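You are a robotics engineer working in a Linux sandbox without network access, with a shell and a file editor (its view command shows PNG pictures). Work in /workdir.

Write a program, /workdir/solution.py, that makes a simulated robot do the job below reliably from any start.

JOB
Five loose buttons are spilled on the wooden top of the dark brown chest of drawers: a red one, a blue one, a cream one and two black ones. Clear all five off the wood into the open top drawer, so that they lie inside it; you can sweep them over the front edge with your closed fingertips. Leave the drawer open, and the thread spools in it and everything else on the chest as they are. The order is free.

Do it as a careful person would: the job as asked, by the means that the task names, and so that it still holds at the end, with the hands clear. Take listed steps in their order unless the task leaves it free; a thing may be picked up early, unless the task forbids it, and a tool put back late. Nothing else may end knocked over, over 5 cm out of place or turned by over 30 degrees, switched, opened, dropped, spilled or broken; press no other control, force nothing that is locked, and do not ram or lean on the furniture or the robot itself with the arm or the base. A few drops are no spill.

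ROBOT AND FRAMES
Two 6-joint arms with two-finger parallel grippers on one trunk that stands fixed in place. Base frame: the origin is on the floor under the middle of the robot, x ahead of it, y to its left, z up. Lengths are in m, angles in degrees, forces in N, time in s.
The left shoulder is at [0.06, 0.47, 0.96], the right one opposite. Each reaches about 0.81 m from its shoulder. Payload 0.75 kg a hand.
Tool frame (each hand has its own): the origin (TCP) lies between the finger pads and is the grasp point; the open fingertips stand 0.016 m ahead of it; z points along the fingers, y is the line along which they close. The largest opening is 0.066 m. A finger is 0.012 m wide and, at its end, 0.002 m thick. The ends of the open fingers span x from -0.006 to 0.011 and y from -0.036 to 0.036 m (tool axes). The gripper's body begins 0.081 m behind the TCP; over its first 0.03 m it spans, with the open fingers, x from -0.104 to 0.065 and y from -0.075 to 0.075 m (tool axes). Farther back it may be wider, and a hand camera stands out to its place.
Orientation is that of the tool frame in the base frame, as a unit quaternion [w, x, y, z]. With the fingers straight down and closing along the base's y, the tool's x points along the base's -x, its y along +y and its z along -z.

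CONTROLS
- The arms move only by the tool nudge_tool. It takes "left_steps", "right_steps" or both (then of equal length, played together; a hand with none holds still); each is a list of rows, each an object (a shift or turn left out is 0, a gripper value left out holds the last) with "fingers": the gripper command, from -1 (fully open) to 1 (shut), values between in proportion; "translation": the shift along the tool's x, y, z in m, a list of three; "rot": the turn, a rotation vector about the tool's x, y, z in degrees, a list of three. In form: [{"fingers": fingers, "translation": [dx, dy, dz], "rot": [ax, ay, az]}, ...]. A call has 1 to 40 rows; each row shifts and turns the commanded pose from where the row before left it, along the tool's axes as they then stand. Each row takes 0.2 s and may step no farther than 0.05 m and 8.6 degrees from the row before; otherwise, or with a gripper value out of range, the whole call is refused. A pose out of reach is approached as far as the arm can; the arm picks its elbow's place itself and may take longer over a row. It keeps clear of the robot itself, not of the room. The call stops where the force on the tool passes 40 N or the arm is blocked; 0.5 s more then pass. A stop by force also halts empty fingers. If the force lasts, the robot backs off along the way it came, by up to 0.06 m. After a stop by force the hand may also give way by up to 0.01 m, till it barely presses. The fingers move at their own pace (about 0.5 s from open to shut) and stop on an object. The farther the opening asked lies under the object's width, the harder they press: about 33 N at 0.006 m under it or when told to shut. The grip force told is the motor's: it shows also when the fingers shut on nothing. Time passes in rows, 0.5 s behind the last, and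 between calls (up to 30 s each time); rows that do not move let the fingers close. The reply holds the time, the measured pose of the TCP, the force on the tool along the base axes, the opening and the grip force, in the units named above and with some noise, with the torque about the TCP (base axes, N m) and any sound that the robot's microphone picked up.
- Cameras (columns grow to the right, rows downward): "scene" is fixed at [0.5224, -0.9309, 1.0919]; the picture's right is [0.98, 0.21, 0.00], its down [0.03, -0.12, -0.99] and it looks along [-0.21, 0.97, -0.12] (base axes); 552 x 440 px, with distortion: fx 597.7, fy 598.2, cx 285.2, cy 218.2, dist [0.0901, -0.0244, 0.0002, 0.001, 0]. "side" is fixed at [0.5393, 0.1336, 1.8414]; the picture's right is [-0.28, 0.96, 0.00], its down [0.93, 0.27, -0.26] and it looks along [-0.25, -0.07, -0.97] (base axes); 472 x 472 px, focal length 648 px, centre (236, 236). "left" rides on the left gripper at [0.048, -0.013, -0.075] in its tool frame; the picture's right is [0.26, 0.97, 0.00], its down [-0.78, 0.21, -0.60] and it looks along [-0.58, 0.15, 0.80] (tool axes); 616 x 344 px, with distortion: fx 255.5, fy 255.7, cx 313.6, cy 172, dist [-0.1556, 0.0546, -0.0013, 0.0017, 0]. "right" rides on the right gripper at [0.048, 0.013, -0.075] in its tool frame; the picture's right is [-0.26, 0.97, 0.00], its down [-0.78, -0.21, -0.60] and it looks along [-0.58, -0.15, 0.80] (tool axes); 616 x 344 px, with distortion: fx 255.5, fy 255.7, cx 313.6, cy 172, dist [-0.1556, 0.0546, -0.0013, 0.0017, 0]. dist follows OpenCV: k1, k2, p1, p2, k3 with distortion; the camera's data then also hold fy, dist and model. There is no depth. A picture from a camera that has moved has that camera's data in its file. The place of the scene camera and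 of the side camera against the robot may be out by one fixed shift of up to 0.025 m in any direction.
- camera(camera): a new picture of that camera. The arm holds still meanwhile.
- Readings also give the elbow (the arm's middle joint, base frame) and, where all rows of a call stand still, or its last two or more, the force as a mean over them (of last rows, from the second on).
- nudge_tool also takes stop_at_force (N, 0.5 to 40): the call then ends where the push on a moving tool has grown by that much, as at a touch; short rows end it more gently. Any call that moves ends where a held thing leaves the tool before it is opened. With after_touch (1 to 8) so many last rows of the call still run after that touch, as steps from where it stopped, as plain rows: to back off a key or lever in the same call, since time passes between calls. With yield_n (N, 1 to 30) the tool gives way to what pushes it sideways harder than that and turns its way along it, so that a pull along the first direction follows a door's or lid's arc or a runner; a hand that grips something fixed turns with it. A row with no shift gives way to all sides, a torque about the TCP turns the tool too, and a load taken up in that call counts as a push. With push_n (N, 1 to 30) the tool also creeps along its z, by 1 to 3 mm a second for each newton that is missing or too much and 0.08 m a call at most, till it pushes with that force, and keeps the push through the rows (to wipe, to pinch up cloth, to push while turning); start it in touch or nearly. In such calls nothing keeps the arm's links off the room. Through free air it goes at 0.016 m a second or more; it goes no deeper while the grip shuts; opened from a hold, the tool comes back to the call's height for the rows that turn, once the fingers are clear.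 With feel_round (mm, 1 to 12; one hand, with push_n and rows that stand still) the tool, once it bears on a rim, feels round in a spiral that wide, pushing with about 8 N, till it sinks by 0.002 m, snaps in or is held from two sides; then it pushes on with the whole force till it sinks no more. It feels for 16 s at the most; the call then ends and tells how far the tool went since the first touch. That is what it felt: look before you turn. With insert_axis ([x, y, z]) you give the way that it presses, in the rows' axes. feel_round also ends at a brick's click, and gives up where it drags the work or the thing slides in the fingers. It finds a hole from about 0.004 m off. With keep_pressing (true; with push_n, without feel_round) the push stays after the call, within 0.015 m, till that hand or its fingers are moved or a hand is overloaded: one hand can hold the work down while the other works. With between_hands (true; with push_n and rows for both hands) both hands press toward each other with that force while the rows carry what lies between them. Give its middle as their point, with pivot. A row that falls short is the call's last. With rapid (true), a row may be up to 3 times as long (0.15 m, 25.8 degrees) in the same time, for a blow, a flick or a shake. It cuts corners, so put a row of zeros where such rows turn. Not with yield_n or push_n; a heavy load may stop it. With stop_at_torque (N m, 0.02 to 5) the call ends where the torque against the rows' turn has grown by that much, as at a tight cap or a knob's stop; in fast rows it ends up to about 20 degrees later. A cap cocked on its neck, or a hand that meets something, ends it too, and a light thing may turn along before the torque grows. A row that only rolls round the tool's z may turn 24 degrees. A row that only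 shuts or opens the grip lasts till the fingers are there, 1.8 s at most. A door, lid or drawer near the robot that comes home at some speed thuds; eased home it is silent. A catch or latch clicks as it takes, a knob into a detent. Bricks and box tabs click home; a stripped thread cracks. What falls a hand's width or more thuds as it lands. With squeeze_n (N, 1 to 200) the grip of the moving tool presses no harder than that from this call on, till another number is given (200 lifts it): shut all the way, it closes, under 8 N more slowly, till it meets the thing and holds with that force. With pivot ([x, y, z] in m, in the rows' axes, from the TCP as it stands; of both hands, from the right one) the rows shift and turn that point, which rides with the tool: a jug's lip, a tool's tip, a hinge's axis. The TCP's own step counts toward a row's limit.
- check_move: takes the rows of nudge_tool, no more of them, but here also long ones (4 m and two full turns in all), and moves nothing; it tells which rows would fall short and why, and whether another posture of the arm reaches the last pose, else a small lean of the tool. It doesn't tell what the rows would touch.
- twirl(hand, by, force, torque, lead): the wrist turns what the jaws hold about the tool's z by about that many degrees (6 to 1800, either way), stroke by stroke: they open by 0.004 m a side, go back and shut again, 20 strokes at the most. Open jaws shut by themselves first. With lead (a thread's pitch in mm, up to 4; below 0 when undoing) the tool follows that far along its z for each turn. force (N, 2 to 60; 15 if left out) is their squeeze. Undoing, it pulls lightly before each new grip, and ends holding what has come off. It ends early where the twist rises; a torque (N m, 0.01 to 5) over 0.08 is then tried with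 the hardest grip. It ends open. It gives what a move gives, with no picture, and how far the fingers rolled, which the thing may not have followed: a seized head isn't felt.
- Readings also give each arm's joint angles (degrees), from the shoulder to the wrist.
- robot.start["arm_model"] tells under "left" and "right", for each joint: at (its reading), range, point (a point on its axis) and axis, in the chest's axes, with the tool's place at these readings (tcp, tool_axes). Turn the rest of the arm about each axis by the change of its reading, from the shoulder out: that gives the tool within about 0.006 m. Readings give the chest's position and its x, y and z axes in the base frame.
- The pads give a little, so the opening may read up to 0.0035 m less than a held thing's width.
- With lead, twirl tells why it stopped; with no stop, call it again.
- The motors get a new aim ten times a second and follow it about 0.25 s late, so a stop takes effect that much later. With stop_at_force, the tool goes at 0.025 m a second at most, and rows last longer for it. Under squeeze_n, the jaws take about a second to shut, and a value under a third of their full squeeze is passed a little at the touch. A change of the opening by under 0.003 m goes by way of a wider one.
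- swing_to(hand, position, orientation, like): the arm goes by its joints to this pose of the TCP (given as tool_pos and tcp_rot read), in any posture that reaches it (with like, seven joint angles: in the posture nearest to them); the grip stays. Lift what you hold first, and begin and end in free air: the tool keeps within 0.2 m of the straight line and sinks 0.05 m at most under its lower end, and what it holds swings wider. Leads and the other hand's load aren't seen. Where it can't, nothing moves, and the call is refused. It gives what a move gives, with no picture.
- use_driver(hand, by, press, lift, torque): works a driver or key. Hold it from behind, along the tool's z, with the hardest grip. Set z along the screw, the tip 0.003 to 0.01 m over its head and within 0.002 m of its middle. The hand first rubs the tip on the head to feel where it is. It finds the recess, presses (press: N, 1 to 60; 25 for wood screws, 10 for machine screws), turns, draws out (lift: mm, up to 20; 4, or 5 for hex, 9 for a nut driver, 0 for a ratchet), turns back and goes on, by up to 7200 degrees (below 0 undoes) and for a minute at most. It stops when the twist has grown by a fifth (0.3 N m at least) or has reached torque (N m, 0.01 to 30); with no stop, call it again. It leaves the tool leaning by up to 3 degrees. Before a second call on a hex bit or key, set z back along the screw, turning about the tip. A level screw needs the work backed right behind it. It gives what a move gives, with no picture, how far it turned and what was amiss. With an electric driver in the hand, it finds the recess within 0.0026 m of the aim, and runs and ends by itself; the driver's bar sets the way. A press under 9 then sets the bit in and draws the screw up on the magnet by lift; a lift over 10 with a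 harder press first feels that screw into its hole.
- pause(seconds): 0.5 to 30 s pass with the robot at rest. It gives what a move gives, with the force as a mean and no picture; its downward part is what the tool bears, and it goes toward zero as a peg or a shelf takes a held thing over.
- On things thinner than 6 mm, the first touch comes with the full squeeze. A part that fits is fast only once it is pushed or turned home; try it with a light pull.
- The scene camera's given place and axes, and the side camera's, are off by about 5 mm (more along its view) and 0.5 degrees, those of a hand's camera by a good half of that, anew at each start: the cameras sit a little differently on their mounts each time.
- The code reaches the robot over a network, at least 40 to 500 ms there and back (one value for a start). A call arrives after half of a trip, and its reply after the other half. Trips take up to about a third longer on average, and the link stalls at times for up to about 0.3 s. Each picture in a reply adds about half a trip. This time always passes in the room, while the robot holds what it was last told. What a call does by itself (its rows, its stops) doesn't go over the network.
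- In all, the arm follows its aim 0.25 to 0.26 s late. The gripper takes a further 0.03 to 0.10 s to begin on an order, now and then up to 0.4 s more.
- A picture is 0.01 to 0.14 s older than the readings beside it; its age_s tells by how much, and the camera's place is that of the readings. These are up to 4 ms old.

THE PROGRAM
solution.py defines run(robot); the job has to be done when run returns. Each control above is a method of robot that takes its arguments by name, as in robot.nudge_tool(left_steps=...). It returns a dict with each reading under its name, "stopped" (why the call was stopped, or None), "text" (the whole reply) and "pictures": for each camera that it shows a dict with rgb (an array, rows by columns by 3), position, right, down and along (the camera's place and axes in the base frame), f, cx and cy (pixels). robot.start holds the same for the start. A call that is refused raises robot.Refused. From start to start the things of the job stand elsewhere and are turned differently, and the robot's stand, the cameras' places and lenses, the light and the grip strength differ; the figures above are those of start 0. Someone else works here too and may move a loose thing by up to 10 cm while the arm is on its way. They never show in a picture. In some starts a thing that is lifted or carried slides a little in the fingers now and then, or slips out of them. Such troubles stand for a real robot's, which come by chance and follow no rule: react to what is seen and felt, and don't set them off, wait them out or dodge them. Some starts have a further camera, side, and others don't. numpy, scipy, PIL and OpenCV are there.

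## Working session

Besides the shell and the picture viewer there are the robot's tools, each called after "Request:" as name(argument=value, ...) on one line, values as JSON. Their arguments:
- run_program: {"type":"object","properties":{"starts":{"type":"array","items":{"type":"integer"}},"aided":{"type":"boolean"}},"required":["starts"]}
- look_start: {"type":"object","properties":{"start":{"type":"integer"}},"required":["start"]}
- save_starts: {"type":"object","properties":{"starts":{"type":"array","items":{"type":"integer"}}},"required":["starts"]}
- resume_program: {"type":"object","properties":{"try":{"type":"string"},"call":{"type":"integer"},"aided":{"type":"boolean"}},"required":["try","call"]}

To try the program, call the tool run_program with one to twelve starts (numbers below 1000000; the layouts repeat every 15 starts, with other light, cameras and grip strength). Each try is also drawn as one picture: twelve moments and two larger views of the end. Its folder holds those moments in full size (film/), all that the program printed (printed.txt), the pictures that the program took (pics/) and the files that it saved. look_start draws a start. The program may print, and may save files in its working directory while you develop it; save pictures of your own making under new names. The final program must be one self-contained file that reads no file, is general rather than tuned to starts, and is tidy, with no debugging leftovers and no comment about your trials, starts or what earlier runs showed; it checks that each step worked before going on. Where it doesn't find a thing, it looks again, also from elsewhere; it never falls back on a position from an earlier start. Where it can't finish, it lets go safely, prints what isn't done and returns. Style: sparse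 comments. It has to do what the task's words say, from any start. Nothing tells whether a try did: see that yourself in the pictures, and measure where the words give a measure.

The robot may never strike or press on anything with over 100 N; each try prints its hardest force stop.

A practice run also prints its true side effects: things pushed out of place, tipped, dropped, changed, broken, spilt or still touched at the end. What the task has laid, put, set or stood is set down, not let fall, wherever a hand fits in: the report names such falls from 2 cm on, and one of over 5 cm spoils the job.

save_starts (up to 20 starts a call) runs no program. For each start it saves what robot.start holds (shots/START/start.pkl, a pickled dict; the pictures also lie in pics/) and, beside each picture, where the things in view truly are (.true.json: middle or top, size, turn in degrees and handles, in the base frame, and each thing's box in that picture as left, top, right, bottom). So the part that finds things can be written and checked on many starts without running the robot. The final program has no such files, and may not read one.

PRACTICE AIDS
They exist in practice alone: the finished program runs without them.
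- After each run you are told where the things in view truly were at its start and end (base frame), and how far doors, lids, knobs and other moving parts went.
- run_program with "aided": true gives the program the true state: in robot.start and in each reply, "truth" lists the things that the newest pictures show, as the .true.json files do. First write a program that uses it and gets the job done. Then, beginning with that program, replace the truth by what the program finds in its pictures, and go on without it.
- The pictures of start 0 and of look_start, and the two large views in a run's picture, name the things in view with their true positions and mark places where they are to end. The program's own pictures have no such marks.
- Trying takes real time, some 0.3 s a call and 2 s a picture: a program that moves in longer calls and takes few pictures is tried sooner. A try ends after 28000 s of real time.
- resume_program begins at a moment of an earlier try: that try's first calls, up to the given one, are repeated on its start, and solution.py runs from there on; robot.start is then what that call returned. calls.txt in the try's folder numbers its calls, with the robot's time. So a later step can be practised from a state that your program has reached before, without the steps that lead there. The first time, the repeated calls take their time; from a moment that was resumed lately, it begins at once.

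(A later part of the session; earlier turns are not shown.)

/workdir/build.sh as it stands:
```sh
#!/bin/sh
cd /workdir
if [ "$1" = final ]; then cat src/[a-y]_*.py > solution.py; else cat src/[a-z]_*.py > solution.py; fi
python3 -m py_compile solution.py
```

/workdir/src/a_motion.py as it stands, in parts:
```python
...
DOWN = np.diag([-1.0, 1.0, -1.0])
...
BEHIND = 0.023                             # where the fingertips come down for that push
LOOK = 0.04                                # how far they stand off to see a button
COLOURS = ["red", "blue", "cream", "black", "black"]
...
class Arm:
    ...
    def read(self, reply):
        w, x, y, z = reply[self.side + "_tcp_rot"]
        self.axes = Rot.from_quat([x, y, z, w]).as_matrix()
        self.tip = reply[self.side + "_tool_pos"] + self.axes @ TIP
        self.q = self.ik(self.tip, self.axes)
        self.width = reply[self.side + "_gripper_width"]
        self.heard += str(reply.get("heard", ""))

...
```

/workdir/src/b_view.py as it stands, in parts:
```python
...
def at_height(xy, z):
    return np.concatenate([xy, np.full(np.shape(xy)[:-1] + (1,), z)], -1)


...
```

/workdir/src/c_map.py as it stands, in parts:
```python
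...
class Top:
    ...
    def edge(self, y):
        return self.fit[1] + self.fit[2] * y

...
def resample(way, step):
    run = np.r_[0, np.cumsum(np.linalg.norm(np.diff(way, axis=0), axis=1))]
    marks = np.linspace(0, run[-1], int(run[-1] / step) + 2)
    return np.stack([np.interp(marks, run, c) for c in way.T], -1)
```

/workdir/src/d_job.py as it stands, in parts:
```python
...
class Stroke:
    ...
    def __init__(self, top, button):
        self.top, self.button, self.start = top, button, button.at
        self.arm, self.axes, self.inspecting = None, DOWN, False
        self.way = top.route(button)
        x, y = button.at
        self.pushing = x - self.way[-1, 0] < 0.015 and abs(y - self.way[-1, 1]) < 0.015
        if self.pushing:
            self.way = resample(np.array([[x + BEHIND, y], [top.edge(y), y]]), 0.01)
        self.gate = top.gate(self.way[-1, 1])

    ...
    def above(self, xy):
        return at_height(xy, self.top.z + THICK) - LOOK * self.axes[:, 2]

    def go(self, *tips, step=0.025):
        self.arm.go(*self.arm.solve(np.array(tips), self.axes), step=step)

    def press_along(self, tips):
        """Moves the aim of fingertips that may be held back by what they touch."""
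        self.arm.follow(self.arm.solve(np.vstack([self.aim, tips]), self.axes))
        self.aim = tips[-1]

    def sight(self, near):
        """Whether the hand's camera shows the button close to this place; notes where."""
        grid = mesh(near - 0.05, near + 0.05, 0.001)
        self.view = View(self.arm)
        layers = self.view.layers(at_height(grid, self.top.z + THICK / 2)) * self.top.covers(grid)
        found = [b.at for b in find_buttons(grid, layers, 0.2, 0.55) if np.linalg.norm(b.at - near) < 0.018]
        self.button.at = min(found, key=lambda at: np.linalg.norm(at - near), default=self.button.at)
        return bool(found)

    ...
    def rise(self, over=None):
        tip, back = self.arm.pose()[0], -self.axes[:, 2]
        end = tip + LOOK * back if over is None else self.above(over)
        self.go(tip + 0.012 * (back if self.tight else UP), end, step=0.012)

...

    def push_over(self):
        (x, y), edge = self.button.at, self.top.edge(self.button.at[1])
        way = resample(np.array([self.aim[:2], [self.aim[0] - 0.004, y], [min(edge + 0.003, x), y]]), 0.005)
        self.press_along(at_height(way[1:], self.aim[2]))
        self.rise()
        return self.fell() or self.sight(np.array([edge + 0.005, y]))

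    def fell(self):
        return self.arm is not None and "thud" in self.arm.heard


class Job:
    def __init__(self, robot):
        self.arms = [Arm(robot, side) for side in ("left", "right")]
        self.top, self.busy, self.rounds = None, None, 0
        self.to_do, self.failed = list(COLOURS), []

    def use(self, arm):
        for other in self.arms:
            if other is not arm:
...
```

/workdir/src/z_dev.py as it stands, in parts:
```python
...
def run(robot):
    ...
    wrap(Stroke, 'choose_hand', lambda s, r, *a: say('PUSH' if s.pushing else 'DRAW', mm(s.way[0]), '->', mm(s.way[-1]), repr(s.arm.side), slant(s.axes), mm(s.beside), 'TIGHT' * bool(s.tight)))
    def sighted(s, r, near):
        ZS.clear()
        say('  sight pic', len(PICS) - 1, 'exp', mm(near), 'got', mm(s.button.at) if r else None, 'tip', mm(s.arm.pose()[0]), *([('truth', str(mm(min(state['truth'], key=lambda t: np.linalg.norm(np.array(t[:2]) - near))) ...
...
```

Request:
run_program(starts=[191,206,130,134,135,133], aided=true)

```text
start 191: the program ran to its end; ended at 437 s after 324 calls; force stops 0; side effects: none; picture: runs/013_start191/film.png
truly, at the start (base frame, m): button middle [0.495, 0.019, 0.862], turned -150.0 degrees; top chest drawer inside top [0.427, 0.1, 0.643], turned -90.0 degrees; button middle [0.419, -0.021, 0.862], turned -40.0 degrees; button middle [0.451, 0.184, 0.862], turned -173.0 degrees; button middle [0.608, 0.134, 0.862], turned -79.0 degrees; button middle [0.503, 0.323, 0.862], turned 42.0 degrees; kettle lid middle [0.621, 0.364, 1.075], turned to -0.0 degrees (shut 0.0, open 82.0); kettle switch middle [0.524, 0.312, 0.898], turned to 0.0 degrees (shut 0.0, open 14.0); kettle middle [0.62, 0.336, 0.974],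 turned -90.0 degrees; kettle base middle [0.62, 0.368, 0.871], turned -90.0 degrees; mug middle [0.68, 0.132, 0.907], turned -90.0 degrees; thread spool middle [0.387, 0.31, 0.665], turned 95.0 degrees; kettle base cord middle [0.786, 0.228, 0.883]
truly, at the end (base frame, m): button middle [0.364, 0.055, 0.644], turned -138.0 degrees; top chest drawer inside top [0.427, 0.1, 0.643], turned -90.0 degrees; button middle [0.333, 0.039, 0.644], turned -140.0 degrees; button middle [0.337, 0.066, 0.644], turned 142.0 degrees; button middle [0.439, 0.181, 0.654], turned -134.0 degrees; button middle [0.34, 0.408, 0.644], turned 61.0 degrees; kettle switch middle [0.524, 0.312, 0.898], turned to 0.0 degrees (shut 0.0, open 14.0); kettle lid middle [0.621, 0.364, 1.075], turned to -0.0 degrees (shut 0.0, open 82.0); kettle middle [0.62, 0.336, 0.974], turned -90.0 degrees; kettle base middle [0.62, 0.368, 0.871], turned -90.0 degrees
truly, parts that move: kettle lid turns from 0 (shut) to 82 (open) degrees: -0 at the start, -0 to -0 on the way, -0 at the end; kettle switch turns from 0 (shut) to 14 (open) degrees: 0 at the start, 0 to 0 on the way, 0 at the end; top chest drawer slides from 0 (shut) to 343 (open) mm: 180 at the start, 180 to 180 on the way, 180 at the end; desk lamp switch slides from 0 (shut) to 2 (open) mm: -0 at the start, -0 to -0 on the way, -0 at the end
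Not done: not found, or not heard to fall into the drawer: black

start 206: the program ran to its end; ended at 498 s after 335 calls; force stops 0; side effects: none; picture: runs/013_start206/film.png
truly, at the start (base frame, m): button middle [0.495, 0.019, 0.862], turned -150.0 degrees; top chest drawer inside top [0.427, 0.1, 0.643], turned -90.0 degrees; button middle [0.419, -0.021, 0.862], turned -40.0 degrees; button middle [0.451, 0.184, 0.862], turned -173.0 degrees; button middle [0.608, 0.134, 0.862], turned -79.0 degrees; button middle [0.503, 0.323, 0.862], turned 42.0 degrees; kettle switch middle [0.523, 0.313, 0.898], turned to 0.0 degrees (shut 0.0, open 14.0); kettle lid middle [0.621, 0.365, 1.075], turned to -0.0 degrees (shut 0.0, open 82.0); kettle middle [0.62, 0.337, 0.974], turned -90.0 degrees; kettle base middle [0.62, 0.368, 0.871], turned -90.0 degrees
truly, at the end (base frame, m): button middle [0.346, 0.059, 0.644], turned -34.0 degrees; top chest drawer inside top [0.427, 0.1, 0.643], turned -90.0 degrees; button middle [0.329, 0.022, 0.644], turned -142.0 degrees; button middle [0.384, 0.104, 0.644], turned -13.0 degrees; button middle [0.352, 0.091, 0.648], turned -68.0 degrees; button middle [0.345, 0.098, 0.644], turned 35.0 degrees; kettle switch middle [0.523, 0.313, 0.898], turned to 0.0 degrees (shut 0.0, open 14.0); kettle lid middle [0.621, 0.365, 1.075], turned to -0.0 degrees (shut 0.0, open 82.0); kettle middle [0.62, 0.337, 0.974], turned -90.0 degrees; kettle base middle [0.62, 0.368, 0.871], turned -90.0 degrees
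truly, parts that move: kettle switch turns from 0 (shut) to 14 (open) degrees: 0 at the start, 0 to 0 on the way, 0 at the end; kettle lid turns from 0 (shut) to 82 (open) degrees: -0 at the start, -0 to -0 on the way, -0 at the end; top chest drawer slides from 0 (shut) to 343 (open) mm: 180 at the start, 180 to 180 on the way, 180 at the end; desk lamp switch slides from 0 (shut) to 2 (open) mm: -0 at the start, -0 to -0 on the way, -0 at the end
Not done: not found, or not heard to fall into the drawer: black

start 130: the program ran to its end; ended at 342 s after 228 calls; force stops 0; side effects: none; picture: runs/013_start130/film.png
truly, at the start (base frame, m): button middle [0.509, -0.015, 0.862], turned -176.0 degrees; top chest drawer inside top [0.427, 0.1, 0.643], turned -90.0 degrees; button middle [0.403, 0.013, 0.862], turned 14.0 degrees; button middle [0.449, 0.212, 0.862], turned 150.0 degrees; button middle [0.466, 0.259, 0.862], turned 176.0 degrees; button middle [0.478, 0.342, 0.862], turned -91.0 degrees; kettle switch middle [0.524, 0.312, 0.898], turned to 0.0 degrees (shut 0.0, open 14.0); kettle lid middle [0.621, 0.364, 1.075], turned to -0.0 degrees (shut 0.0, open 82.0); kettle middle [0.62, 0.336, 0.974], turned -90.0 degrees; kettle base middle [0.62, 0.368, 0.871], turned -90.0 degrees; thread spool middle [0.387, 0.31, 0.665], turned 95.0 degrees; mug middle [0.68, 0.132, 0.907], turned -90.0 degrees; kettle base cord middle [0.786, 0.228, 0.883]
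truly, at the end (base frame, m): button middle [0.5, 0.103, 0.644], turned -179.0 degrees; top chest drawer inside top [0.427, 0.1, 0.643], turned -90.0 degrees; button middle [0.344, 0.012, 0.644], turned 156.0 degrees; button middle [0.347, 0.179, 0.654], turned -147.0 degrees; button middle [0.376, 0.166, 0.654], turned -79.0 degrees; button middle [0.362, 0.409, 0.644], turned -98.0 degrees; kettle switch middle [0.524, 0.312, 0.898], turned to 0.0 degrees (shut 0.0, open 14.0); kettle lid middle [0.621, 0.364, 1.075], turned to -0.0 degrees (shut 0.0, open 82.0); kettle middle [0.62, 0.336, 0.974], turned -90.0 degrees; kettle base middle [0.62, 0.368, 0.871], turned -90.0 degrees
truly, parts that move: kettle switch turns from 0 (shut) to 14 (open) degrees: 0 at the start, 0 to 0 on the way, 0 at the end; kettle lid turns from 0 (shut) to 82 (open) degrees: -0 at the start, -0 to -0 on the way, -0 at the end; top chest drawer slides from 0 (shut) to 343 (open) mm: 180 at the start, 180 to 180 on the way, 180 at the end; desk lamp switch slides from 0 (shut) to 2 (open) mm: -0 at the start, -0 to -0 on the way, -0 at the end
All five buttons are swept into the drawer.

start 134: the simulator could not run this start; take another

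start 135: the program ran to its end; ended at 357 s after 228 calls; force stops 0; side effects: none; picture: runs/013_start135/film.png
truly, at the start (base frame, m): button middle [0.427, -0.089, 0.862], turned 151.0 degrees; top chest drawer inside top [0.427, 0.0, 0.643], turned -90.0 degrees; button middle [0.482, 0.1, 0.862], turned -56.0 degrees; button middle [0.485, -0.094, 0.862], turned -110.0 degrees; button middle [0.409, 0.101, 0.862], turned -102.0 degrees; button middle [0.479, 0.263, 0.862], turned -5.0 degrees; yellow rag middle [0.493, -0.242, 0.863], its own corners [[0.404, -0.17, 0.863], [0.422, -0.327, 0.863], [0.578, -0.312, 0.866], [0.561, -0.156, 0.863]], 100% lying open; kettle switch middle [0.523, 0.212, 0.898], turned to 0.0 degrees (shut 0.0, open 14.0); kettle lid middle [0.621, 0.264, 1.075], turned to -0.0 degrees (shut 0.0, open 82.0); lid middle [0.65, -0.12, 0.974], turned -90.0 degrees; kettle middle [0.62, 0.236, 0.974], turned -90.0 degrees; yerba jar middle [0.65, -0.12, 0.919], turned -90.0 degrees; kettle base middle [0.62, 0.268, 0.871], turned -90.0 degrees; top chest drawer middle [0.364, 0.0, 0.691], slid to 0.18 (shut 0.0, open 0.343); thread spool middle [0.367, -0.17, 0.665], turned -120.0 degrees; thread spool middle [0.457, -0.06, 0.665], turned 78.0 degrees
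truly, at the end (base frame, m): button middle [0.37, -0.022, 0.644], turned 146.0 degrees; top chest drawer inside top [0.427, 0.0, 0.643], turned -90.0 degrees; button middle [0.388, 0.1, 0.644], turned -2.0 degrees; button middle [0.325, -0.003, 0.644], turned 156.0 degrees; button middle [0.417, 0.1, 0.644], turned -106.0 degrees; button middle [0.451, 0.29, 0.644], turned -175.0 degrees; yellow rag middle [0.493, -0.242, 0.863], its own corners [[0.404, -0.17, 0.863], [0.422, -0.327, 0.863], [0.578, -0.312, 0.866], [0.561, -0.156, 0.863]], 100% lying open; kettle lid middle [0.621, 0.264, 1.075], turned to -0.0 degrees (shut 0.0, open 82.0); kettle switch middle [0.523, 0.212, 0.898], turned to 0.0 degrees (shut 0.0, open 14.0); kettle middle [0.62, 0.236, 0.974], turned -90.0 degrees
truly, parts that move: kettle switch turns from 0 (shut) to 14 (open) degrees: 0 at the start, 0 to 0 on the way, 0 at the end; kettle lid turns from 0 (shut) to 82 (open) degrees: -0 at the start, -0 to -0 on the way, -0 at the end; top chest drawer slides from 0 (shut) to 343 (open) mm: 180 at the start, 180 to 180 on the way, 180 at the end; desk lamp switch slides from 0 (shut) to 2 (open) mm: -0 at the start, -0 to -0 on the way, -0 at the end
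All five buttons are swept into the drawer.

start 133: the program ran to its end; ended at 373 s after 270 calls; force stops 0; side effects: none; picture: runs/013_start133/film.png
truly, at the start (base frame, m): button middle [0.516, -0.15, 0.862], turned 109.0 degrees; top chest drawer inside top [0.427, -0.15, 0.643], turned -90.0 degrees; button middle [0.603, -0.202, 0.862], turned 76.0 degrees; button middle [0.455, -0.211, 0.862], turned 19.0 degrees; button middle [0.598, -0.112, 0.862], turned -95.0 degrees; button middle [0.491, 0.055, 0.862], turned 85.0 degrees; kettle switch middle [0.523, 0.062, 0.898], turned to 0.0 degrees (shut 0.0, open 14.0); yellow rag middle [0.493, -0.392, 0.863], its own corners [[0.404, -0.32, 0.863], [0.422, -0.477, 0.863], [0.577, -0.462, 0.866], [0.561, -0.306, 0.863]], 100% lying open; lid middle [0.65, -0.27, 0.974], turned -90.0 degrees; yerba jar middle [0.65, -0.27, 0.919], turned -90.0 degrees; kettle lid middle [0.621, 0.114, 1.075], turned to -0.0 degrees (shut 0.0, open 82.0); kettle middle [0.62, 0.086, 0.974], turned -90.0 degrees; top chest drawer middle [0.364, -0.15, 0.691], slid to 0.18 (shut 0.0, open 0.343); mug middle [0.68, -0.118, 0.907], turned -90.0 degrees; kettle base middle [0.62, 0.118, 0.871], turned -90.0 degrees; thread spool middle [0.387, 0.06, 0.665], turned 95.0 degrees
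truly, at the end (base frame, m): button middle [0.365, -0.158, 0.654], turned 91.0 degrees; top chest drawer inside top [0.427, -0.15, 0.643], turned -90.0 degrees; button middle [0.366, -0.191, 0.644], turned 77.0 degrees; button middle [0.279, -0.201, 0.644], turned 15.0 degrees; button middle [0.366, -0.118, 0.644], turned -93.0 degrees; button middle [0.36, -0.049, 0.644], turned 92.0 degrees; yellow rag middle [0.493, -0.392, 0.863], its own corners [[0.404, -0.32, 0.863], [0.422, -0.477, 0.863], [0.577, -0.462, 0.866], [0.561, -0.306, 0.863]], 100% lying open
truly, parts that move: kettle switch turns from 0 (shut) to 14 (open) degrees: 0 at the start, 0 to 0 on the way, 0 at the end; kettle lid turns from 0 (shut) to 82 (open) degrees: -0 at the start, -0 to -0 on the way, -0 at the end; top chest drawer slides from 0 (shut) to 343 (open) mm: 180 at the start, 180 to 180 on the way, 180 at the end
All five buttons are swept into the drawer.
```

```bash
cd /workdir && for r in runs/013_*; do echo $r; grep -E "^(DRAW|PUSH|  ->|  TROUBLE|SURVEY)" $r/log.txt | awk '/^SURVEY/{printf "S "} /^DRAW/{printf (/TIGHT/?"t":"D")} /^PUSH/{printf "P"} /^  ->/{printf "%s ", substr($2,1,1)} END{print ""}'; done; cut -c1-260 runs/013_start191/log.txt
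```

```text
runs/013_start130
S PT DT PT DT PT DT PT DT PT S 
runs/013_start133
S DT PT tT tT PT PT DT PT DT PT DT PT S 
runs/013_start135
S PT DT PT DT PT DT PT DT PT S 
runs/013_start191
S DT PT DT PT DT PT tT tT PT DT PF S S S 
runs/013_start206
S DT PT DT PT DT PT tF S DT PT DT PF S S S 
SURVEY pic 16 z [858.8 387.5  -0.1] [('cream', '[493.6  20.2]', 0.85), ('red', '[416.9 -19.1]', 0.8), ('black', '[607.3 135.8]', 0.79), ('black', '[501.2 324.9]', 0.78), ('blue', '[449.2 185.4]', 0.78)] [('[-1.3  0.4  2.8]', '[-1.1 -0.1  1.5]'), ('[2.4 0.8 2.2
DRAW [416.9 -19.1] -> [407.5  40. ] 'right' [ 90.  18. 230.] [2.  4.1] 
  sight pic 16 exp [416.9 -19.1] got [419.1 -20. ] tip [409.9 -27.5 900.3] ('truth', '[419. -21. 862.]')
  down [421.1 -15.9] aim [421.1 -15.9 856.8] tip [421.  -11.6 864.2] offset [ 1.1  0.1 -2.6] 3,3,26 -1,-4,8 -2,2,10 0,-2,8 -2,2,7 -3,1,3 -1,3,2 -0,4,0 -0,4,0
  sight pic 17 exp [419.1 -20. ] got [416.8 -22.7] tip [421.  -11.6 864.2] ('truth', '[419. -21. 862.]')
  sight pic 18 exp [416.8 -22.7] got [416.4 -22.1] tip [406.4 -33.  897.2] ('truth', '[418. -22. 862.]')
  down [418.3 -18.1] aim [418.3 -18.1 856.4] tip [422.  -16.5 864.2] offset [ 1.1  0.1 -2.5] 3,3,27 -1,-1,10 3,2,8 4,2,7 2,-0,3 3,0,1 4,1,0 4,2,0
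  sight pic 19 exp [416.4 -22.1] got [418.3 -20.7] tip [422.  -16.5 864.2] ('truth', '[420. -19. 862.]')
  sight pic 20 exp [409.8  40.2] got [408.4  41.1] tip [401.6  34.2 891.8] ('truth', '[410.  41. 862.]')
  -> True red 
PUSH [431.4  41.1] -> [387.5  41.1] 'right' [ 90.  18. 230.] [23.  0.] 
  sight pic 21 exp [408.4  41.1] got [409.  41.] tip [402.7  31.9 905.2] ('truth', '[410.  41. 862.]')
  down [432.  41.] aim [432.   41.  856.8] tip [431.5  40.6 860.2] offset [ 1.1  0.1 -3.3] -0,-1,19 1,1,12 -1,-1,5 0,1,4 -1,-0,0 -1,-1,0 -0,-0,0
  sight pic 22 exp [409.  41.] got [409.2  38.9] tip [431.5  40.6 860.2] ('truth', '[410.  41. 862.]')
  -> True red thud
DRAW [449.2 185.4] -> [407.5  95. ] 'left' [-90.   6. 110.] [ 0.7 -3.2] 
  sight pic 23 exp [449.2 185.4] got [450.1 184.8] tip [448.1 189.2 904. ] ('truth', '[451. 184. 862.]')
  down [450.9 181.5] aim [450.9 181.5 856.6] tip [452.6 179.8 863.2] offset [-1.1 -0.1 -1.2] -0,0,19 -0,0,8 -1,0,5 -1,0,2 -1,0,0 0,-1,0 2,-2,0
  sight pic 24 exp [450.1 184.8] got [452. 184.] tip [452.6 179.8 863.2] ('truth', '[453. 182. 862.]')
  sight pic 25 exp [413.5  96.5] got [413.5  97.3] tip [413.5  98.5 899.9] ('truth', '[415.  95. 862.]')
  -> True blue 
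PUSH [436.5  97.3] -> [387.5  97.3] 'left' [-90.   6.  90.] [23.  0.] 
  sight pic 26 exp [413.5  97.3] got [413.2  97.2] tip [413.4 101.1 902.4] ('truth', '[415.  95. 862.]')
  down [436.2  97.2] aim [436.2  97.2 853.7] tip [435.4  97.4 859.2] offset [-1.1 -0.1 -1.9] -1,-1,19 2,0,11 -1,0,10 -1,1,6 -1,-0,2 -1,0,0 -1,0,0 -1,0,0
  sight pic 27 exp [413.2  97.2] got [414.5  97.6] tip [435.4  97.4 859.2] ('truth', '[415.  95. 862.]')
  -> True blue thud
DRAW [493.6  20.2] -> [407.5  55. ] 'left' [-120.   18.  130.] [ 0.1 -3.9] 
  sight pic 28 exp [493.6  20.2] got [494.6  21. ] tip [485.4  30.2 900.5] ('truth', '[495.  19. 862.]')
  down [494.7  17.1] aim [494.7  17.1 854.4] tip [496.7  13.  863.8] offset [-1.1 -0.1 -0.9] 2,-4,23 -2,4,9 -0,-3,14 -0,3,9 -0,-2,8 -0,-2,4 1,-3,3 1,-3,0 1,-4,0 2,-4,0
  sight pic 29 exp [494.6  21. ] got [496.6  19. ] tip [496.7  13.  863.8] ('truth', '[496.  18. 862.]')
  sight pic 30 exp [411.   52.7] got [410.   55.1] tip [402.8  57.8 901.8] ('truth', '[411.  53. 862.]')
  -> True cream 
PUSH [433.   55.1] -> [387.5  55.1] 'left' [-90.   6. 110.] [23.  0.] 
  sight pic 31 exp [410.   55.1] got [409.2  54.6] tip [410.1  59.2 903. ] ('truth', '[411.  53. 862.]')
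  down [432.2  54.6] aim [432.2  54.6 850.8] tip [431.5  52.5 859.2] offset [-1.1 -0.1 -2. ] 0,-1,19 -1,3,6 -2,-3,12 2,3,7 -1,-3,9 -2,-1,3 -1,-1,0 -1,-2,0 -1,-2,0
  sight pic 32 exp [409.2  54.6] got [410.2  54.7] tip [431.5  52.5 859.2] ('truth', '[411.  53. 862.]')
  -> True cream thud
DRAW [501.2 324.9] -> [407.5 405. ] 'left' [-150.   35.  210.] [0. 0.] TIGHT
  sight pic 33 exp [501.2 324.9] got [499.9 325.2] tip [481.  313.4 895.2] ('truth', '[503. 323. 862.]')
  INSPECT True
  -> True black 
DRAW [501.2 324.9] -> [407.5 405. ] 'left' [-180.   35.  210.] [0. 0.] TIGHT
  sight pic 34 exp [501.2 324.9] got [499.8 324.3] tip [481.3 313.3 895.6] ('truth', '[503. 323. 862.]')
  down [499.8 324.3] aim [499.8 324.3 857.8] tip [503.1 323.7 865.6] offset [-1.1 -0.1 -0.3] 2,1,22 1,1,13 1,1,9 3,1,8 3,0,6 3,0,3 3,-1,1 3,-1,-0 3,-1,0
  sight pic 35 exp [499.8 324.3] got [502.9 324.3] tip [503.1 323.7 865.6] ('truth', '[504. 323. 862.]')
  sight pic 36 exp [410.2 401.9] got [409.5 403.1] tip [389.9 388.7 902.1] ('truth', '[412. 401. 862.]')
  -> True black 
PUSH [432.5 403.1] -> [387.4 403.1] 'left' [-90.   6. 170.] [23.  0.] 
  sight pic 37 exp [409.5 403.1] got [410.5 403.4] tip [405.9 404.1 902.4] ('truth', '[412. 401. 862.]')
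  down [433.5 403.4] aim [433.5 403.4 853.4] tip [433.4 402.5 859. ] offset [-1.1 -0.1 -1.2] -0,0,19 -1,0,9 -0,-1,6 -0,-1,3 -0,-1,0 -0,-1,0 -0,-1,0
  sight pic 38 exp [410.5 403.4] got [411.1 402.5] tip [433.4 402.5 859. ] ('truth', '[412. 401. 862.]')
  -> True black thud
DRAW [607.3 135.8] -> [407.5  70. ] 'left' [-120.   35.  190.] [3.3 2.5] 
  sight pic 39 exp [607.3 135.8] got [606.6 136.7] tip [583.7 131.5 894.4] ('truth', '[608. 134. 862.]')
  down [609.9 139.2] aim [609.9 139.2 859.1] tip [612.3 138.8 865.4] offset [-1.1 -0.1 -0.1] 2,0,22 0,-1,12 -0,-0,8 -0,0,5 1,-0,3 2,-0,2 2,-0,-0 2,-0,0
  sight pic 40 exp [606.6 136.7] got None tip [612.3 138.8 865.4] ('truth', '[609. 134. 862.]')
  sight pic 41 exp [410.9  74.2] got [411.1  75.4] tip [389.4  74.6 893.5] ('truth', '[413.  72. 862.]')
  -> True black 
PUSH [434.1  75.4] -> [387.5  75.4] 'left' [-90.   6.  90.] [23.  0.] 
  sight pic 42 exp [411.1  75.4] got [411.8  73.2] tip [411.3  79.9 904.6] ('truth', '[413.  72. 862.]')
  down [434.8  73.2] aim [434.8  73.2 855.7] tip [434.6  74.5 859.2] offset [-1.1 -0.1 -1.9] 1,-1,18 -1,1,9 1,-0,6 -1,1,1 -0,1,0 -0,1,0
  sight pic 43 exp [411.8  73.2] got [412.9  73.8] tip [434.6  74.5 859.2] ('truth', '[413.  72. 862.]')
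  sight pic 44 exp [392.5  73.8] got None tip [396.1  80.2 896.2] ('truth', '[364.  55. 644.]')
  -> False black 
SURVEY pic 55 z [858.8 387.5  -0.1] [] [('[-1.3  0.4  2.8]', '[-0.9 -0.1  1.5]'), ('[2.5 0.9 2.3]', '[ 1.   0.1 -1. ]')]
SURVEY pic 71 z [858.8 387.5  -0.1] [] [('[-1.3  0.4  2.7]', '[-1.2 -0.1  1.4]'), ('[2.5 0.9 2.3]', '[ 1.4  0.1 -1.1]')]
SURVEY pic 87 z [858.8 387.5  -0.1] [] [('[-1.3  0.5  2.8]', '[-1.  -0.1  1.4]'), ('[2.5 0.9 2.3]', '[ 1.4  0.1 -1.1]')]
```

```bash
cd /workdir && ls runs/013_start191 | head -20 && tail -25 runs/013_start191/calls.txt | cut -c1-200; cut -c1-200 runs/013_start206/log.txt | sed -n '/TIGHT/,$p'
```

```text
calls.txt
film
film.png
log.txt
pics
pics.pkl
printed.txt
solution.py
300 395.3 s camera
301 397.7 s nudge_tool
302 397.8 s camera
303 400.9 s nudge_tool
304 400.9 s camera
305 405.2 s nudge_tool
306 405.3 s camera
307 408.4 s nudge_tool
308 410.2 s nudge_tool
309 410.3 s camera
310 412.3 s nudge_tool
311 412.4 s camera
312 414.5 s nudge_tool
313 414.6 s camera
314 416.4 s nudge_tool
315 416.5 s camera
316 418.8 s nudge_tool
317 418.9 s camera
318 421.3 s nudge_tool
319 421.4 s camera
320 424.5 s nudge_tool
321 424.6 s camera
322 428.8 s nudge_tool
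323 428.9 s camera
324 436.6 s nudge_tool
DRAW [500.7 324.5] -> [406.6 400. ] 'left' [-180.   35.  190.] [0. 0.] TIGHT
  sight pic 31 exp [500.7 324.5] got None tip [476.9 319.9 896.8] ('truth', '[519. 232. 862.]')
  INSPECT False
  -> False black 
SURVEY pic 42 z [860.5 386.6   0.6] [('black', '[607.2 135.7]', 0.85), ('black', '[517.3 233.5]', 0.8)] [('[-1.6  0.4  3. ]', '[-1.2  0.6  1.1]'), ('[3.2 1.2 2.3]', '[ 1.2 -0.6 -0.9]')]
DRAW [517.3 233.5] -> [406.6 100. ] 'left' [-120.   18.  210.] [3.7 2.6] 
  sight pic 42 exp [517.3 233.5] got [517.3 235.7] tip [504.9 229.4 899.9] ('truth', '[519. 232. 862.]')
  down [521.  238.3] aim [521.  238.3 860.5] tip [523.  237.7 866. ] offset [-1.2  0.6  1.5] -0,-1,22 2,1,12 0,0,9 0,-0,7 0,0,2 0,-0,1 1,-0,0 2,-1,0
  sight pic 43 exp [517.3 235.7] got None tip [523.  237.7 866. ] ('truth', '[521. 231. 862.]')
  sight pic 44 exp [408.5 100.3] got [414.3 106.3] tip [399.8  96.5 900.9] ('truth', '[416. 102. 862.]')
  -> True black 
PUSH [437.3 106.3] -> [386.7 106.3] 'left' [-90.   6.  90.] [23.  0.] 
  sight pic 45 exp [414.3 106.3] got [413.8 104.6] tip [415.1 110.  907.1] ('truth', '[416. 102. 862.]')
  down [436.8 104.6] aim [436.8 104.6 854.4] tip [436.8 104.5 860.9] offset [-1.2  0.6 -0.2] 0,0,18 -1,-0,9 -0,-0,5 -0,-0,2 -0,-0,0 -0,-0,0 0,-0,0
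  sight pic 46 exp [413.8 104.6] got [413.9 104.4] tip [436.8 104.5 860.9] ('truth', '[416. 102. 862.]')
  -> True black thud
DRAW [607.2 135.7] -> [406.6  90. ] 'left' [-120.   35.  190.] [3.3 2.5] 
  sight pic 47 exp [607.2 135.7] got [606.2 139. ] tip [584.6 131.  898. ] ('truth', '[608. 134. 862.]')
  down [609.5 141.5] aim [609.5 141.5 863.1] tip [611.1 141.8 867.1] offset [-1.2  0.6  1.8] 2,-2,21 3,1,14 1,1,10 -0,1,7 0,1,4 -1,1,1 1,0,0 2,0,0
  sight pic 48 exp [606.2 139. ] got None tip [611.1 141.8 867.1] ('truth', '[610. 134. 862.]')
  sight pic 49 exp [407.9  93.4] got [411.  94.] tip [386.6  95.9 897.1] ('truth', '[414.  88. 862.]')
  -> True black 
PUSH [434.  94.] -> [386.6  94. ] 'left' [-90.   6.  90.] [23.  0.] 
  sight pic 50 exp [411.  94.] got [411.1  90.3] tip [411.6  98.  906. ] ('truth', '[414.  88. 862.]')
  down [434.1  90.3] aim [434.1  90.3 854.2] tip [433.7  89.7 860.9] offset [-1.2  0.6 -0.4] 1,0,18 -0,1,8 -0,1,5 -1,-0,1 -1,-1,0 -0,-1,0 -0,-1,0
  sight pic 51 exp [411.1  90.3] got [411.5  90.8] tip [433.7  89.7 860.9] ('truth', '[414.  88. 862.]')
  sight pic 52 exp [391.6  90.8] got None tip [395.4  96.3 897.8] ('truth', '[384. 104. 644.]')
  -> False black 
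SURVEY pic 63 z [860.5 386.6   0.6] [] [('[-1.4  0.3  3.1]', '[-1.1  0.6  0.7]'), ('[3.2 1.1 2.3]', '[ 1.2 -0.6 -0.9]')]
SURVEY pic 79 z [860.5 386.6   0.6] [] [('[-1.4  0.3  3.1]', '[-1.1  0.6  0.7]'), ('[3.2 1.2 2.3]', '[ 1.  -0.6 -0.9]')]
SURVEY pic 95 z [860.5 386.6   0.6] [] [('[-1.5  0.3  3.1]', '[-1.1  0.6  0.7]'), ('[3.2 1.1 2.2]', '[ 1.  -0.6 -0.9]')]
```

```bash
cd /workdir && cat > fall.py <<'E'
import numpy as np
def sim(v,mu,H=0.217):
    a,h=0.011,0.004; I=a*a/4+h*h/12; g=9.81; dt=2e-6*5
    x,z,th,vx,vz,w=-0.0002,h/2,0.,v,0.,0.   # edge at origin, moving +x
    t=0; k=2e6; c=2*np.sqrt(k)*0.7
    xf=x-a
    while z>-H+0.008:
        fx=fz=tq=0
        if x<0: fz=g; vx=v
        else:
            cs,sn=np.cos(th),np.sin(th)   # th>0 : front goes down
            u=np.array([cs,-sn]); n=np.array([sn,cs]); r=-np.array([x,z])
            s,d=r@u,r@n
            if abs(s)<a and -h/2<d<0 and z>-0.02:
                vp=np.array([vx+w*r[1],vz-w*r[0]]); N=max(k*(d+h/2)-c*(vp@n),0); T=-mu*N*np.tanh((vp@u)/0.002)
                F=N*n+T*u; fx,fz=F; tq=r[1]*F[0]-r[0]*F[1]
            # finger
            p=-a*u+(h/2 if False else -h/2)*n
            pen=xf+v*t-(x+p[0])
            if pen>0:
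                N=max(k*pen+c*(v-(vx+w*p[1])),0); fx+=N; tq+=p[1]*N
        vx+=fx*dt; vz+=(fz-g)*dt; w+=tq/I*dt; x+=vx*dt; z+=vz*dt; th+=w*dt; t+=dt
        if z<-0.025:
            T=(vz+np.sqrt(vz*vz+2*g*(z+H-0.006)))/g
            return np.degrees(th+w*T),w,x+vx*T
for mu in (0.3,0.6,1.0):
    print(mu,[(v,)+tuple(np.round(sim(v,mu),3).tolist()) for v in (0.01,0.025,0.05,0.1,0.15,0.2,0.25,0.35,0.5)])
E
python3 fall.py
```

```text
0.3 [(0.01, 278.614, 20.557, 0.016), (0.025, 316.991, 24.146, 0.014), (0.05, 319.339, 25.338, 0.015), (0.1, 267.012, 21.974, 0.025), (0.15, 223.862, 18.704, 0.036), (0.2, 191.757, 16.146, 0.047), (0.25, 167.168, 14.135, 0.058), (0.35, 127.125, 10.749, 0.079), (0.5, 90.354, 7.618, 0.11)]
0.6 [(0.01, 320.779, 23.541, 0.012), (0.025, 356.035, 27.026, 0.01), (0.05, 379.283, 29.861, 0.009), (0.1, 285.531, 23.515, 0.022), (0.15, 231.323, 19.348, 0.034), (0.2, 195.316, 16.459, 0.046), (0.25, 169.112, 14.307, 0.057), (0.35, 127.789, 10.808, 0.079), (0.5, 90.505, 7.631, 0.11)]
1.0 [(0.01, 357.154, 26.149, 0.009), (0.025, 389.624, 29.503, 0.008), (0.05, 410.029, 32.188, 0.006), (0.1, 306.772, 25.284, 0.018), (0.15, 238.795, 19.995, 0.032), (0.2, 198.729, 16.76, 0.044), (0.25, 170.938, 14.47, 0.056), (0.35, 128.429, 10.865, 0.078), (0.5, 90.646, 7.644, 0.11)]
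```

```bash
cd /workdir && python3 - <<'E'
import re
p='src/d_job.py'; s=open(p).read()
s=s.replace("""            self.way = resample(np.array([[x + BEHIND, y], [top.edge(y), y]]), 0.01)
""","""            self.way = resample(np.array([[x + BEHIND, y], [x + BEHIND - 2 * SWIPE, y]]), 0.01)
""")
old=s[s.index("    def push_over(self):"):s.index("class Job:")]
new='''    def push_over(self):
        """Briskly, so that the button makes half a turn and lands flat."""
        x, y = self.aim[0], self.button.at[1]
        self.press_along(at_height([[x - run, y] for run in (0.002, 0.004, 0.004 + SWIPE, 0.004 + 2 * SWIPE)],
                                   self.aim[2]))
        self.rise()
        if not self.fell():
            self.go(self.above(self.button.at))
            self.gone = not self.sight(self.button.at, 0.04)
        return True

    def fell(self):
        return self.gone or self.arm is not None and "thud" in self.arm.heard


'''
s=s.replace(old,new)
s=s.replace("self.arm, self.axes, self.inspecting = None, DOWN, False","self.arm, self.axes, self.inspecting, self.gone = None, DOWN, False, False")
s=s.replace("def sight(self, near):","def sight(self, near, within=0.018):").replace("np.linalg.norm(b.at - near) < 0.018]","np.linalg.norm(b.at - near) < within]")
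open(p,'w').write(s)
p='src/a_motion.py'; s=open(p).read()
s=s.replace("LOOK = 0.04 ","SWIPE = 0.044                              # and how far they then go in a row\nLOOK = 0.04 ")
open(p,'w').write(s)
p='src/z_dev.py'; s=open(p).read()
s=s.replace("def sighted(s, r, near):","def sighted(s, r, near, *a):")
open(p,'w').write(s)
E
./build.sh; grep -n "over\[" src/d_job.py
```

```text
75:        self.travel([self.gate, *over[::-1]])
80:        self.travel([*over[np.linalg.norm(over - arm.pose()[0], axis=1).argmin() + 1:], self.gate])
```

Request:
run_program(starts=[136,138,139,140,141,142], aided=true)

```text
start 136: the program ran to its end; ended at 297 s after 239 calls; force stops 0; side effects: none; picture: runs/014_start136/film.png
truly, at the start (base frame, m): button middle [0.449, -0.022, 0.862], turned 164.0 degrees; top chest drawer inside top [0.427, 0.05, 0.643], turned -90.0 degrees; button middle [0.474, -0.058, 0.862], turned 13.0 degrees; button middle [0.517, 0.1, 0.862], turned 49.0 degrees; button middle [0.477, 0.0, 0.862], turned -109.0 degrees; button middle [0.478, 0.111, 0.862], turned 128.0 degrees; kettle switch middle [0.523, 0.263, 0.898], turned to 0.0 degrees (shut 0.0, open 14.0); yellow rag middle [0.493, -0.192, 0.863], its own corners [[0.404, -0.12, 0.863], [0.422, -0.277, 0.863], [0.578, -0.262, 0.866], [0.561, -0.106, 0.863]], 100% lying open; kettle lid middle [0.621, 0.315, 1.075], turned to -0.0 degrees (shut 0.0, open 82.0); kettle middle [0.62, 0.287, 0.974], turned -90.0 degrees; kettle base middle [0.62, 0.318, 0.871], turned -90.0 degrees; lid middle [0.65, -0.07, 0.974], turned -90.0 degrees; mug middle [0.68, 0.082, 0.907], turned -90.0 degrees; top chest drawer middle [0.364, 0.05, 0.691], slid to 0.18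 (shut 0.0, open 0.343); yerba jar middle [0.65, -0.07, 0.919], turned -90.0 degrees; thread spool middle [0.367, -0.12, 0.665], turned -120.0 degrees
truly, at the end (base frame, m): button middle [0.43, 0.072, 0.644], turned -78.0 degrees; top chest drawer inside top [0.427, 0.05, 0.643], turned -90.0 degrees; button middle [0.332, 0.015, 0.644], turned 161.0 degrees; button middle [0.305, 0.043, 0.644], turned -36.0 degrees; button middle [0.345, 0.042, 0.644], turned -97.0 degrees; button middle [0.386, 0.113, 0.644], turned 56.0 degrees; kettle switch middle [0.523, 0.263, 0.898], turned to 0.0 degrees (shut 0.0, open 14.0); kettle lid middle [0.621, 0.315, 1.075], turned to -0.0 degrees (shut 0.0, open 82.0); yellow rag middle [0.493, -0.192, 0.863], its own corners [[0.404, -0.12, 0.863], [0.422, -0.277, 0.863], [0.578, -0.262, 0.866], [0.561, -0.106, 0.863]], 100% lying open; kettle middle [0.62, 0.287, 0.974], turned -90.0 degrees
truly, parts that move: kettle switch turns from 0 (shut) to 14 (open) degrees: 0 at the start, 0 to 0 on the way, 0 at the end; kettle lid turns from 0 (shut) to 82 (open) degrees: -0 at the start, -0 to -0 on the way, -0 at the end; top chest drawer slides from 0 (shut) to 343 (open) mm: 180 at the start, 180 to 180 on the way, 180 at the end; desk lamp switch slides from 0 (shut) to 2 (open) mm: -0 at the start, -0 to -0 on the way, -0 at the end
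All five buttons are swept into the drawer.

start 138: the program ran to its end; ended at 285 s after 217 calls; force stops 0; side effects: none; picture: runs/014_start138/film.png
truly, at the start (base frame, m): button middle [0.562, -0.07, 0.862], turned 136.0 degrees; top chest drawer inside top [0.427, 0.0, 0.643], turned -90.0 degrees; button middle [0.526, -0.026, 0.862], turned -131.0 degrees; button middle [0.506, 0.078, 0.862], turned -61.0 degrees; button middle [0.408, 0.082, 0.862], turned 122.0 degrees; button middle [0.456, 0.176, 0.862], turned -34.0 degrees; kettle switch middle [0.523, 0.212, 0.898], turned to 0.0 degrees (shut 0.0, open 14.0); kettle lid middle [0.621, 0.264, 1.075], turned to -0.0 degrees (shut 0.0, open 82.0); kettle middle [0.62, 0.236, 0.974], turned -90.0 degrees; kettle base middle [0.62, 0.268, 0.871], turned -90.0 degrees; mug middle [0.68, 0.032, 0.907], turned -90.0 degrees; thread spool middle [0.387, 0.21, 0.665], turned 95.0 degrees; top chest drawer middle [0.364, 0.0, 0.691], slid to 0.18 (shut 0.0, open 0.343); lid middle [0.65, -0.12, 0.974], turned -90.0 degrees
truly, at the end (base frame, m): button middle [0.261, 0.002, 0.647], turned 178.0 degrees; top chest drawer inside top [0.427, 0.0, 0.643], turned -90.0 degrees; button middle [0.282, 0.001, 0.644], turned -76.0 degrees; button middle [0.265, 0.015, 0.644], turned -88.0 degrees; button middle [0.311, 0.079, 0.644], turned 37.0 degrees; button middle [0.338, 0.006, 0.644], turned 150.0 degrees; yellow rag middle [0.493, -0.242, 0.863], its own corners [[0.404, -0.17, 0.863], [0.422, -0.327, 0.863], [0.578, -0.312, 0.866], [0.561, -0.156, 0.863]], 100% lying open; kettle lid middle [0.621, 0.264, 1.075], turned to -0.0 degrees (shut 0.0, open 82.0);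 kettle switch middle [0.523, 0.212, 0.898], turned to 0.0 degrees (shut 0.0, open 14.0)
truly, parts that move: kettle switch turns from 0 (shut) to 14 (open) degrees: 0 at the start, 0 to 0 on the way, 0 at the end; kettle lid turns from 0 (shut) to 82 (open) degrees: -0 at the start, -0 to -0 on the way, -0 at the end; top chest drawer slides from 0 (shut) to 343 (open) mm: 180 at the start, 180 to 180 on the way, 180 at the end; desk lamp switch slides from 0 (shut) to 2 (open) mm: -0 at the start, -0 to -0 on the way, -0 at the end
All five buttons are swept into the drawer.

start 139: the program ran to its end; ended at 314 s after 218 calls; force stops 0; side effects: none; picture: runs/014_start139/film.png
truly, at the start (base frame, m): button middle [0.535, -0.029, 0.862], turned 143.0 degrees; top chest drawer inside top [0.427, 0.1, 0.643], turned -90.0 degrees; button middle [0.525, 0.162, 0.862], turned 14.0 degrees; button middle [0.403, 0.226, 0.862], turned 57.0 degrees; button middle [0.491, 0.228, 0.862], turned -85.0 degrees; button middle [0.457, 0.334, 0.862], turned 58.0 degrees; kettle switch middle [0.523, 0.313, 0.898], turned to 0.0 degrees (shut 0.0, open 14.0); kettle lid middle [0.621, 0.365, 1.075], turned to -0.0 degrees (shut 0.0, open 82.0); kettle middle [0.62, 0.337, 0.974], turned -90.0 degrees; kettle base middle [0.62, 0.368, 0.871], turned -90.0 degrees; mug middle [0.68, 0.132, 0.907], turned -90.0 degrees; top chest drawer middle [0.364, 0.1, 0.691], slid to 0.18 (shut 0.0, open 0.343); thread spool middle [0.387, 0.31, 0.665], turned 95.0 degrees; lid middle [0.65, -0.02, 0.974], turned -90.0 degrees
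truly, at the end (base frame, m): button middle [0.386, 0.072, 0.644], turned 113.0 degrees; top chest drawer inside top [0.427, 0.1, 0.643], turned -90.0 degrees; button middle [0.276, 0.184, 0.644], turned -164.0 degrees; button middle [0.255, 0.487, 0.654], turned 96.0 degrees; button middle [0.335, 0.187, 0.644], turned -125.0 degrees; button middle [0.375, 0.463, 0.644], turned -3.0 degrees; kettle switch middle [0.523, 0.313, 0.898], turned to 0.0 degrees (shut 0.0, open 14.0); kettle lid middle [0.621, 0.365, 1.075], turned to -0.0 degrees (shut 0.0, open 82.0); kettle middle [0.62, 0.337, 0.974], turned -90.0 degrees; kettle base middle [0.62, 0.368, 0.871], turned -90.0 degrees
truly, parts that move: kettle switch turns from 0 (shut) to 14 (open) degrees: 0 at the start, 0 to 0 on the way, 0 at the end; kettle lid turns from 0 (shut) to 82 (open) degrees: -0 at the start, -0 to -0 on the way, -0 at the end; top chest drawer slides from 0 (shut) to 343 (open) mm: 180 at the start, 180 to 180 on the way, 180 at the end; desk lamp switch slides from 0 (shut) to 2 (open) mm: -0 at the start, -0 to -0 on the way, -0 at the end
All five buttons are swept into the drawer.

start 140: the program ran to its end; ended at 291 s after 236 calls; force stops 0; side effects: none; picture: runs/014_start140/film.png
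truly, at the start (base frame, m): button middle [0.512, 0.052, 0.862], turned -142.0 degrees; top chest drawer inside top [0.477, 0.05, 0.643], turned -90.0 degrees; button middle [0.504, -0.058, 0.862], turned -161.0 degrees; button middle [0.576, 0.129, 0.862], turned -128.0 degrees; button middle [0.528, 0.279, 0.862], turned 27.0 degrees; button middle [0.54, 0.204, 0.862], turned 48.0 degrees; kettle switch middle [0.574, 0.262, 0.898], turned to 0.0 degrees (shut 0.0, open 14.0); kettle lid middle [0.671, 0.314, 1.075], turned to -0.0 degrees (shut 0.0, open 82.0); kettle middle [0.67, 0.286, 0.974], turned -90.0 degrees; kettle base middle [0.67, 0.318, 0.871], turned -90.0 degrees; yellow rag middle [0.543, -0.192, 0.863], its own corners [[0.454, -0.12, 0.863], [0.472, -0.277, 0.863], [0.628, -0.262, 0.866], [0.611, -0.106, 0.863]], 100% lying open; thread spool middle [0.437, 0.26, 0.665], turned 95.0 degrees; top chest drawer middle [0.414, 0.05, 0.691], slid to 0.18 (shut 0.0, open 0.343); lid middle [0.7, -0.07, 0.974], turned -90.0 degrees; thread spool middle [0.417, -0.12, 0.665], turned -120.0 degrees; mug middle [0.73, 0.082, 0.907], turned -90.0 degrees
truly, at the end (base frame, m): button middle [0.343, 0.006, 0.644], turned 158.0 degrees; top chest drawer inside top [0.477, 0.05, 0.643], turned -90.0 degrees; button middle [0.322, -0.031, 0.644], turned 34.0 degrees; button middle [0.443, 0.093, 0.644], turned -19.0 degrees; button middle [0.375, 0.325, 0.644], turned 47.0 degrees; button middle [0.35, 0.148, 0.644], turned 144.0 degrees; kettle switch middle [0.574, 0.262, 0.898], turned to 0.0 degrees (shut 0.0, open 14.0); kettle lid middle [0.671, 0.314, 1.075], turned to -0.0 degrees (shut 0.0, open 82.0)
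truly, parts that move: kettle switch turns from 0 (shut) to 14 (open) degrees: 0 at the start, 0 to 0 on the way, 0 at the end; kettle lid turns from 0 (shut) to 82 (open) degrees: -0 at the start, -0 to -0 on the way, -0 at the end; top chest drawer slides from 0 (shut) to 343 (open) mm: 180 at the start, 180 to 180 on the way, 180 at the end; desk lamp switch slides from 0 (shut) to 2 (open) mm: -0 at the start, -0 to -0 on the way, -0 at the end
All five buttons are swept into the drawer.

start 141: the program ran to its end; ended at 292 s after 229 calls; force stops 0; side effects: none; picture: runs/014_start141/film.png
truly, at the start (base frame, m): button middle [0.431, -0.047, 0.862], turned -171.0 degrees; top chest drawer inside top [0.427, 0.05, 0.643], turned -90.0 degrees; button middle [0.554, -0.069, 0.862], turned 173.0 degrees; button middle [0.463, 0.167, 0.862], turned 27.0 degrees; button middle [0.459, 0.04, 0.862], turned 41.0 degrees; button middle [0.448, 0.307, 0.862], turned -153.0 degrees; kettle switch middle [0.524, 0.262, 0.898], turned to 0.0 degrees (shut 0.0, open 14.0); yellow rag middle [0.493, -0.192, 0.863], its own corners [[0.404, -0.12, 0.863], [0.422, -0.277, 0.863], [0.578, -0.262, 0.866], [0.561, -0.106, 0.863]], 100% lying open; kettle lid middle [0.621, 0.314, 1.075], turned to -0.0 degrees (shut 0.0, open 82.0); kettle middle [0.62, 0.286, 0.974], turned -90.0 degrees; lid middle [0.65, -0.07, 0.974], turned -90.0 degrees; yerba jar middle [0.65, -0.07, 0.919], turned -90.0 degrees; kettle base middle [0.62, 0.318, 0.871], turned -90.0 degrees; thread spool middle [0.367, -0.12, 0.665], turned -120.0 degrees; top chest drawer middle [0.364, 0.05, 0.691], slid to 0.18 (shut 0.0, open 0.343); mug middle [0.68, 0.082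, 0.907], turned -90.0 degrees
truly, at the end (base frame, m): button middle [0.333, -0.009, 0.644], turned 120.0 degrees; top chest drawer inside top [0.427, 0.05, 0.643], turned -90.0 degrees; button middle [0.457, 0.043, 0.644], turned -84.0 degrees; button middle [0.337, 0.126, 0.644], turned 29.0 degrees; button middle [0.331, 0.052, 0.644], turned 126.0 degrees; button middle [0.341, 0.395, 0.644], turned 56.0 degrees; kettle switch middle [0.524, 0.262, 0.898], turned to 0.0 degrees (shut 0.0, open 14.0); kettle lid middle [0.621, 0.314, 1.075], turned to -0.0 degrees (shut 0.0, open 82.0); kettle middle [0.62, 0.286, 0.974], turned -90.0 degrees; yellow rag middle [0.493, -0.192, 0.863], its own corners [[0.404, -0.12, 0.863], [0.422, -0.277, 0.863], [0.578, -0.262, 0.866], [0.561, -0.106, 0.863]], 100% lying open
truly, parts that move: kettle switch turns from 0 (shut) to 14 (open) degrees: 0 at the start, 0 to 0 on the way, 0 at the end; kettle lid turns from 0 (shut) to 82 (open) degrees: -0 at the start, -0 to -0 on the way, -0 at the end; top chest drawer slides from 0 (shut) to 343 (open) mm: 180 at the start, 180 to 180 on the way, 180 at the end; desk lamp switch slides from 0 (shut) to 2 (open) mm: -0 at the start, -0 to -0 on the way, -0 at the end
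All five buttons are swept into the drawer.

start 142: the program ran to its end; ended at 347 s after 251 calls; force stops 0; side effects: none; picture: runs/014_start142/film.png
truly, at the start (base frame, m): button middle [0.565, -0.057, 0.862], turned 31.0 degrees; top chest drawer inside top [0.427, 0.0, 0.643], turned -90.0 degrees; button middle [0.517, -0.091, 0.862], turned 64.0 degrees; button middle [0.423, -0.03, 0.862], turned -21.0 degrees; button middle [0.504, -0.032, 0.862], turned -72.0 degrees; button middle [0.407, 0.023, 0.862], turned -114.0 degrees; yellow rag middle [0.493, -0.242, 0.863], its own corners [[0.404, -0.17, 0.863], [0.422, -0.327, 0.863], [0.578, -0.312, 0.866], [0.561, -0.156, 0.863]], 100% lying open; kettle switch middle [0.523, 0.213, 0.898], turned to 0.0 degrees (shut 0.0, open 14.0); lid middle [0.65, -0.12, 0.974], turned -90.0 degrees; yerba jar middle [0.65, -0.12, 0.919], turned -90.0 degrees; kettle lid middle [0.621, 0.265, 1.075], turned to -0.0 degrees (shut 0.0, open 82.0); top chest drawer middle [0.364, 0.0, 0.691], slid to 0.18 (shut 0.0, open 0.343); kettle middle [0.62, 0.237, 0.974], turned -90.0 degrees; thread spool middle [0.367, -0.17, 0.665], turned -120.0 degrees; mug middle [0.68, 0.032, 0.907], turned -90.0 degrees; kettle base middle [0.62, 0.268, 0.871], turned -90.0 degrees
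truly, at the end (base frame, m): button middle [0.321, 0.042, 0.644], turned -82.0 degrees; top chest drawer inside top [0.427, 0.0, 0.643], turned -90.0 degrees; button middle [0.322, -0.25, 0.644], turned 90.0 degrees; button middle [0.273, -0.064, 0.644], turned 94.0 degrees; button middle [0.323, -0.006, 0.644], turned -55.0 degrees; button middle [0.373, 0.032, 0.654], turned -10.0 degrees; yellow rag middle [0.493, -0.242, 0.863], its own corners [[0.404, -0.17, 0.863], [0.422, -0.327, 0.863], [0.578, -0.312, 0.866], [0.561, -0.156, 0.863]], 100% lying open; kettle lid middle [0.621, 0.265, 1.075], turned to -0.0 degrees (shut 0.0, open 82.0); kettle switch middle [0.523, 0.213, 0.898], turned to 0.0 degrees (shut 0.0, open 14.0)
truly, parts that move: kettle switch turns from 0 (shut) to 14 (open) degrees: 0 at the start, 0 to 0 on the way, 0 at the end; kettle lid turns from 0 (shut) to 82 (open) degrees: -0 at the start, -0 to -0 on the way, -0 at the end; top chest drawer slides from 0 (shut) to 343 (open) mm: 180 at the start, 180 to 180 on the way, 180 at the end; desk lamp switch slides from 0 (shut) to 2 (open) mm: -0 at the start, -0 to -0 on the way, -0 at the end
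All five buttons are swept into the drawer.
```

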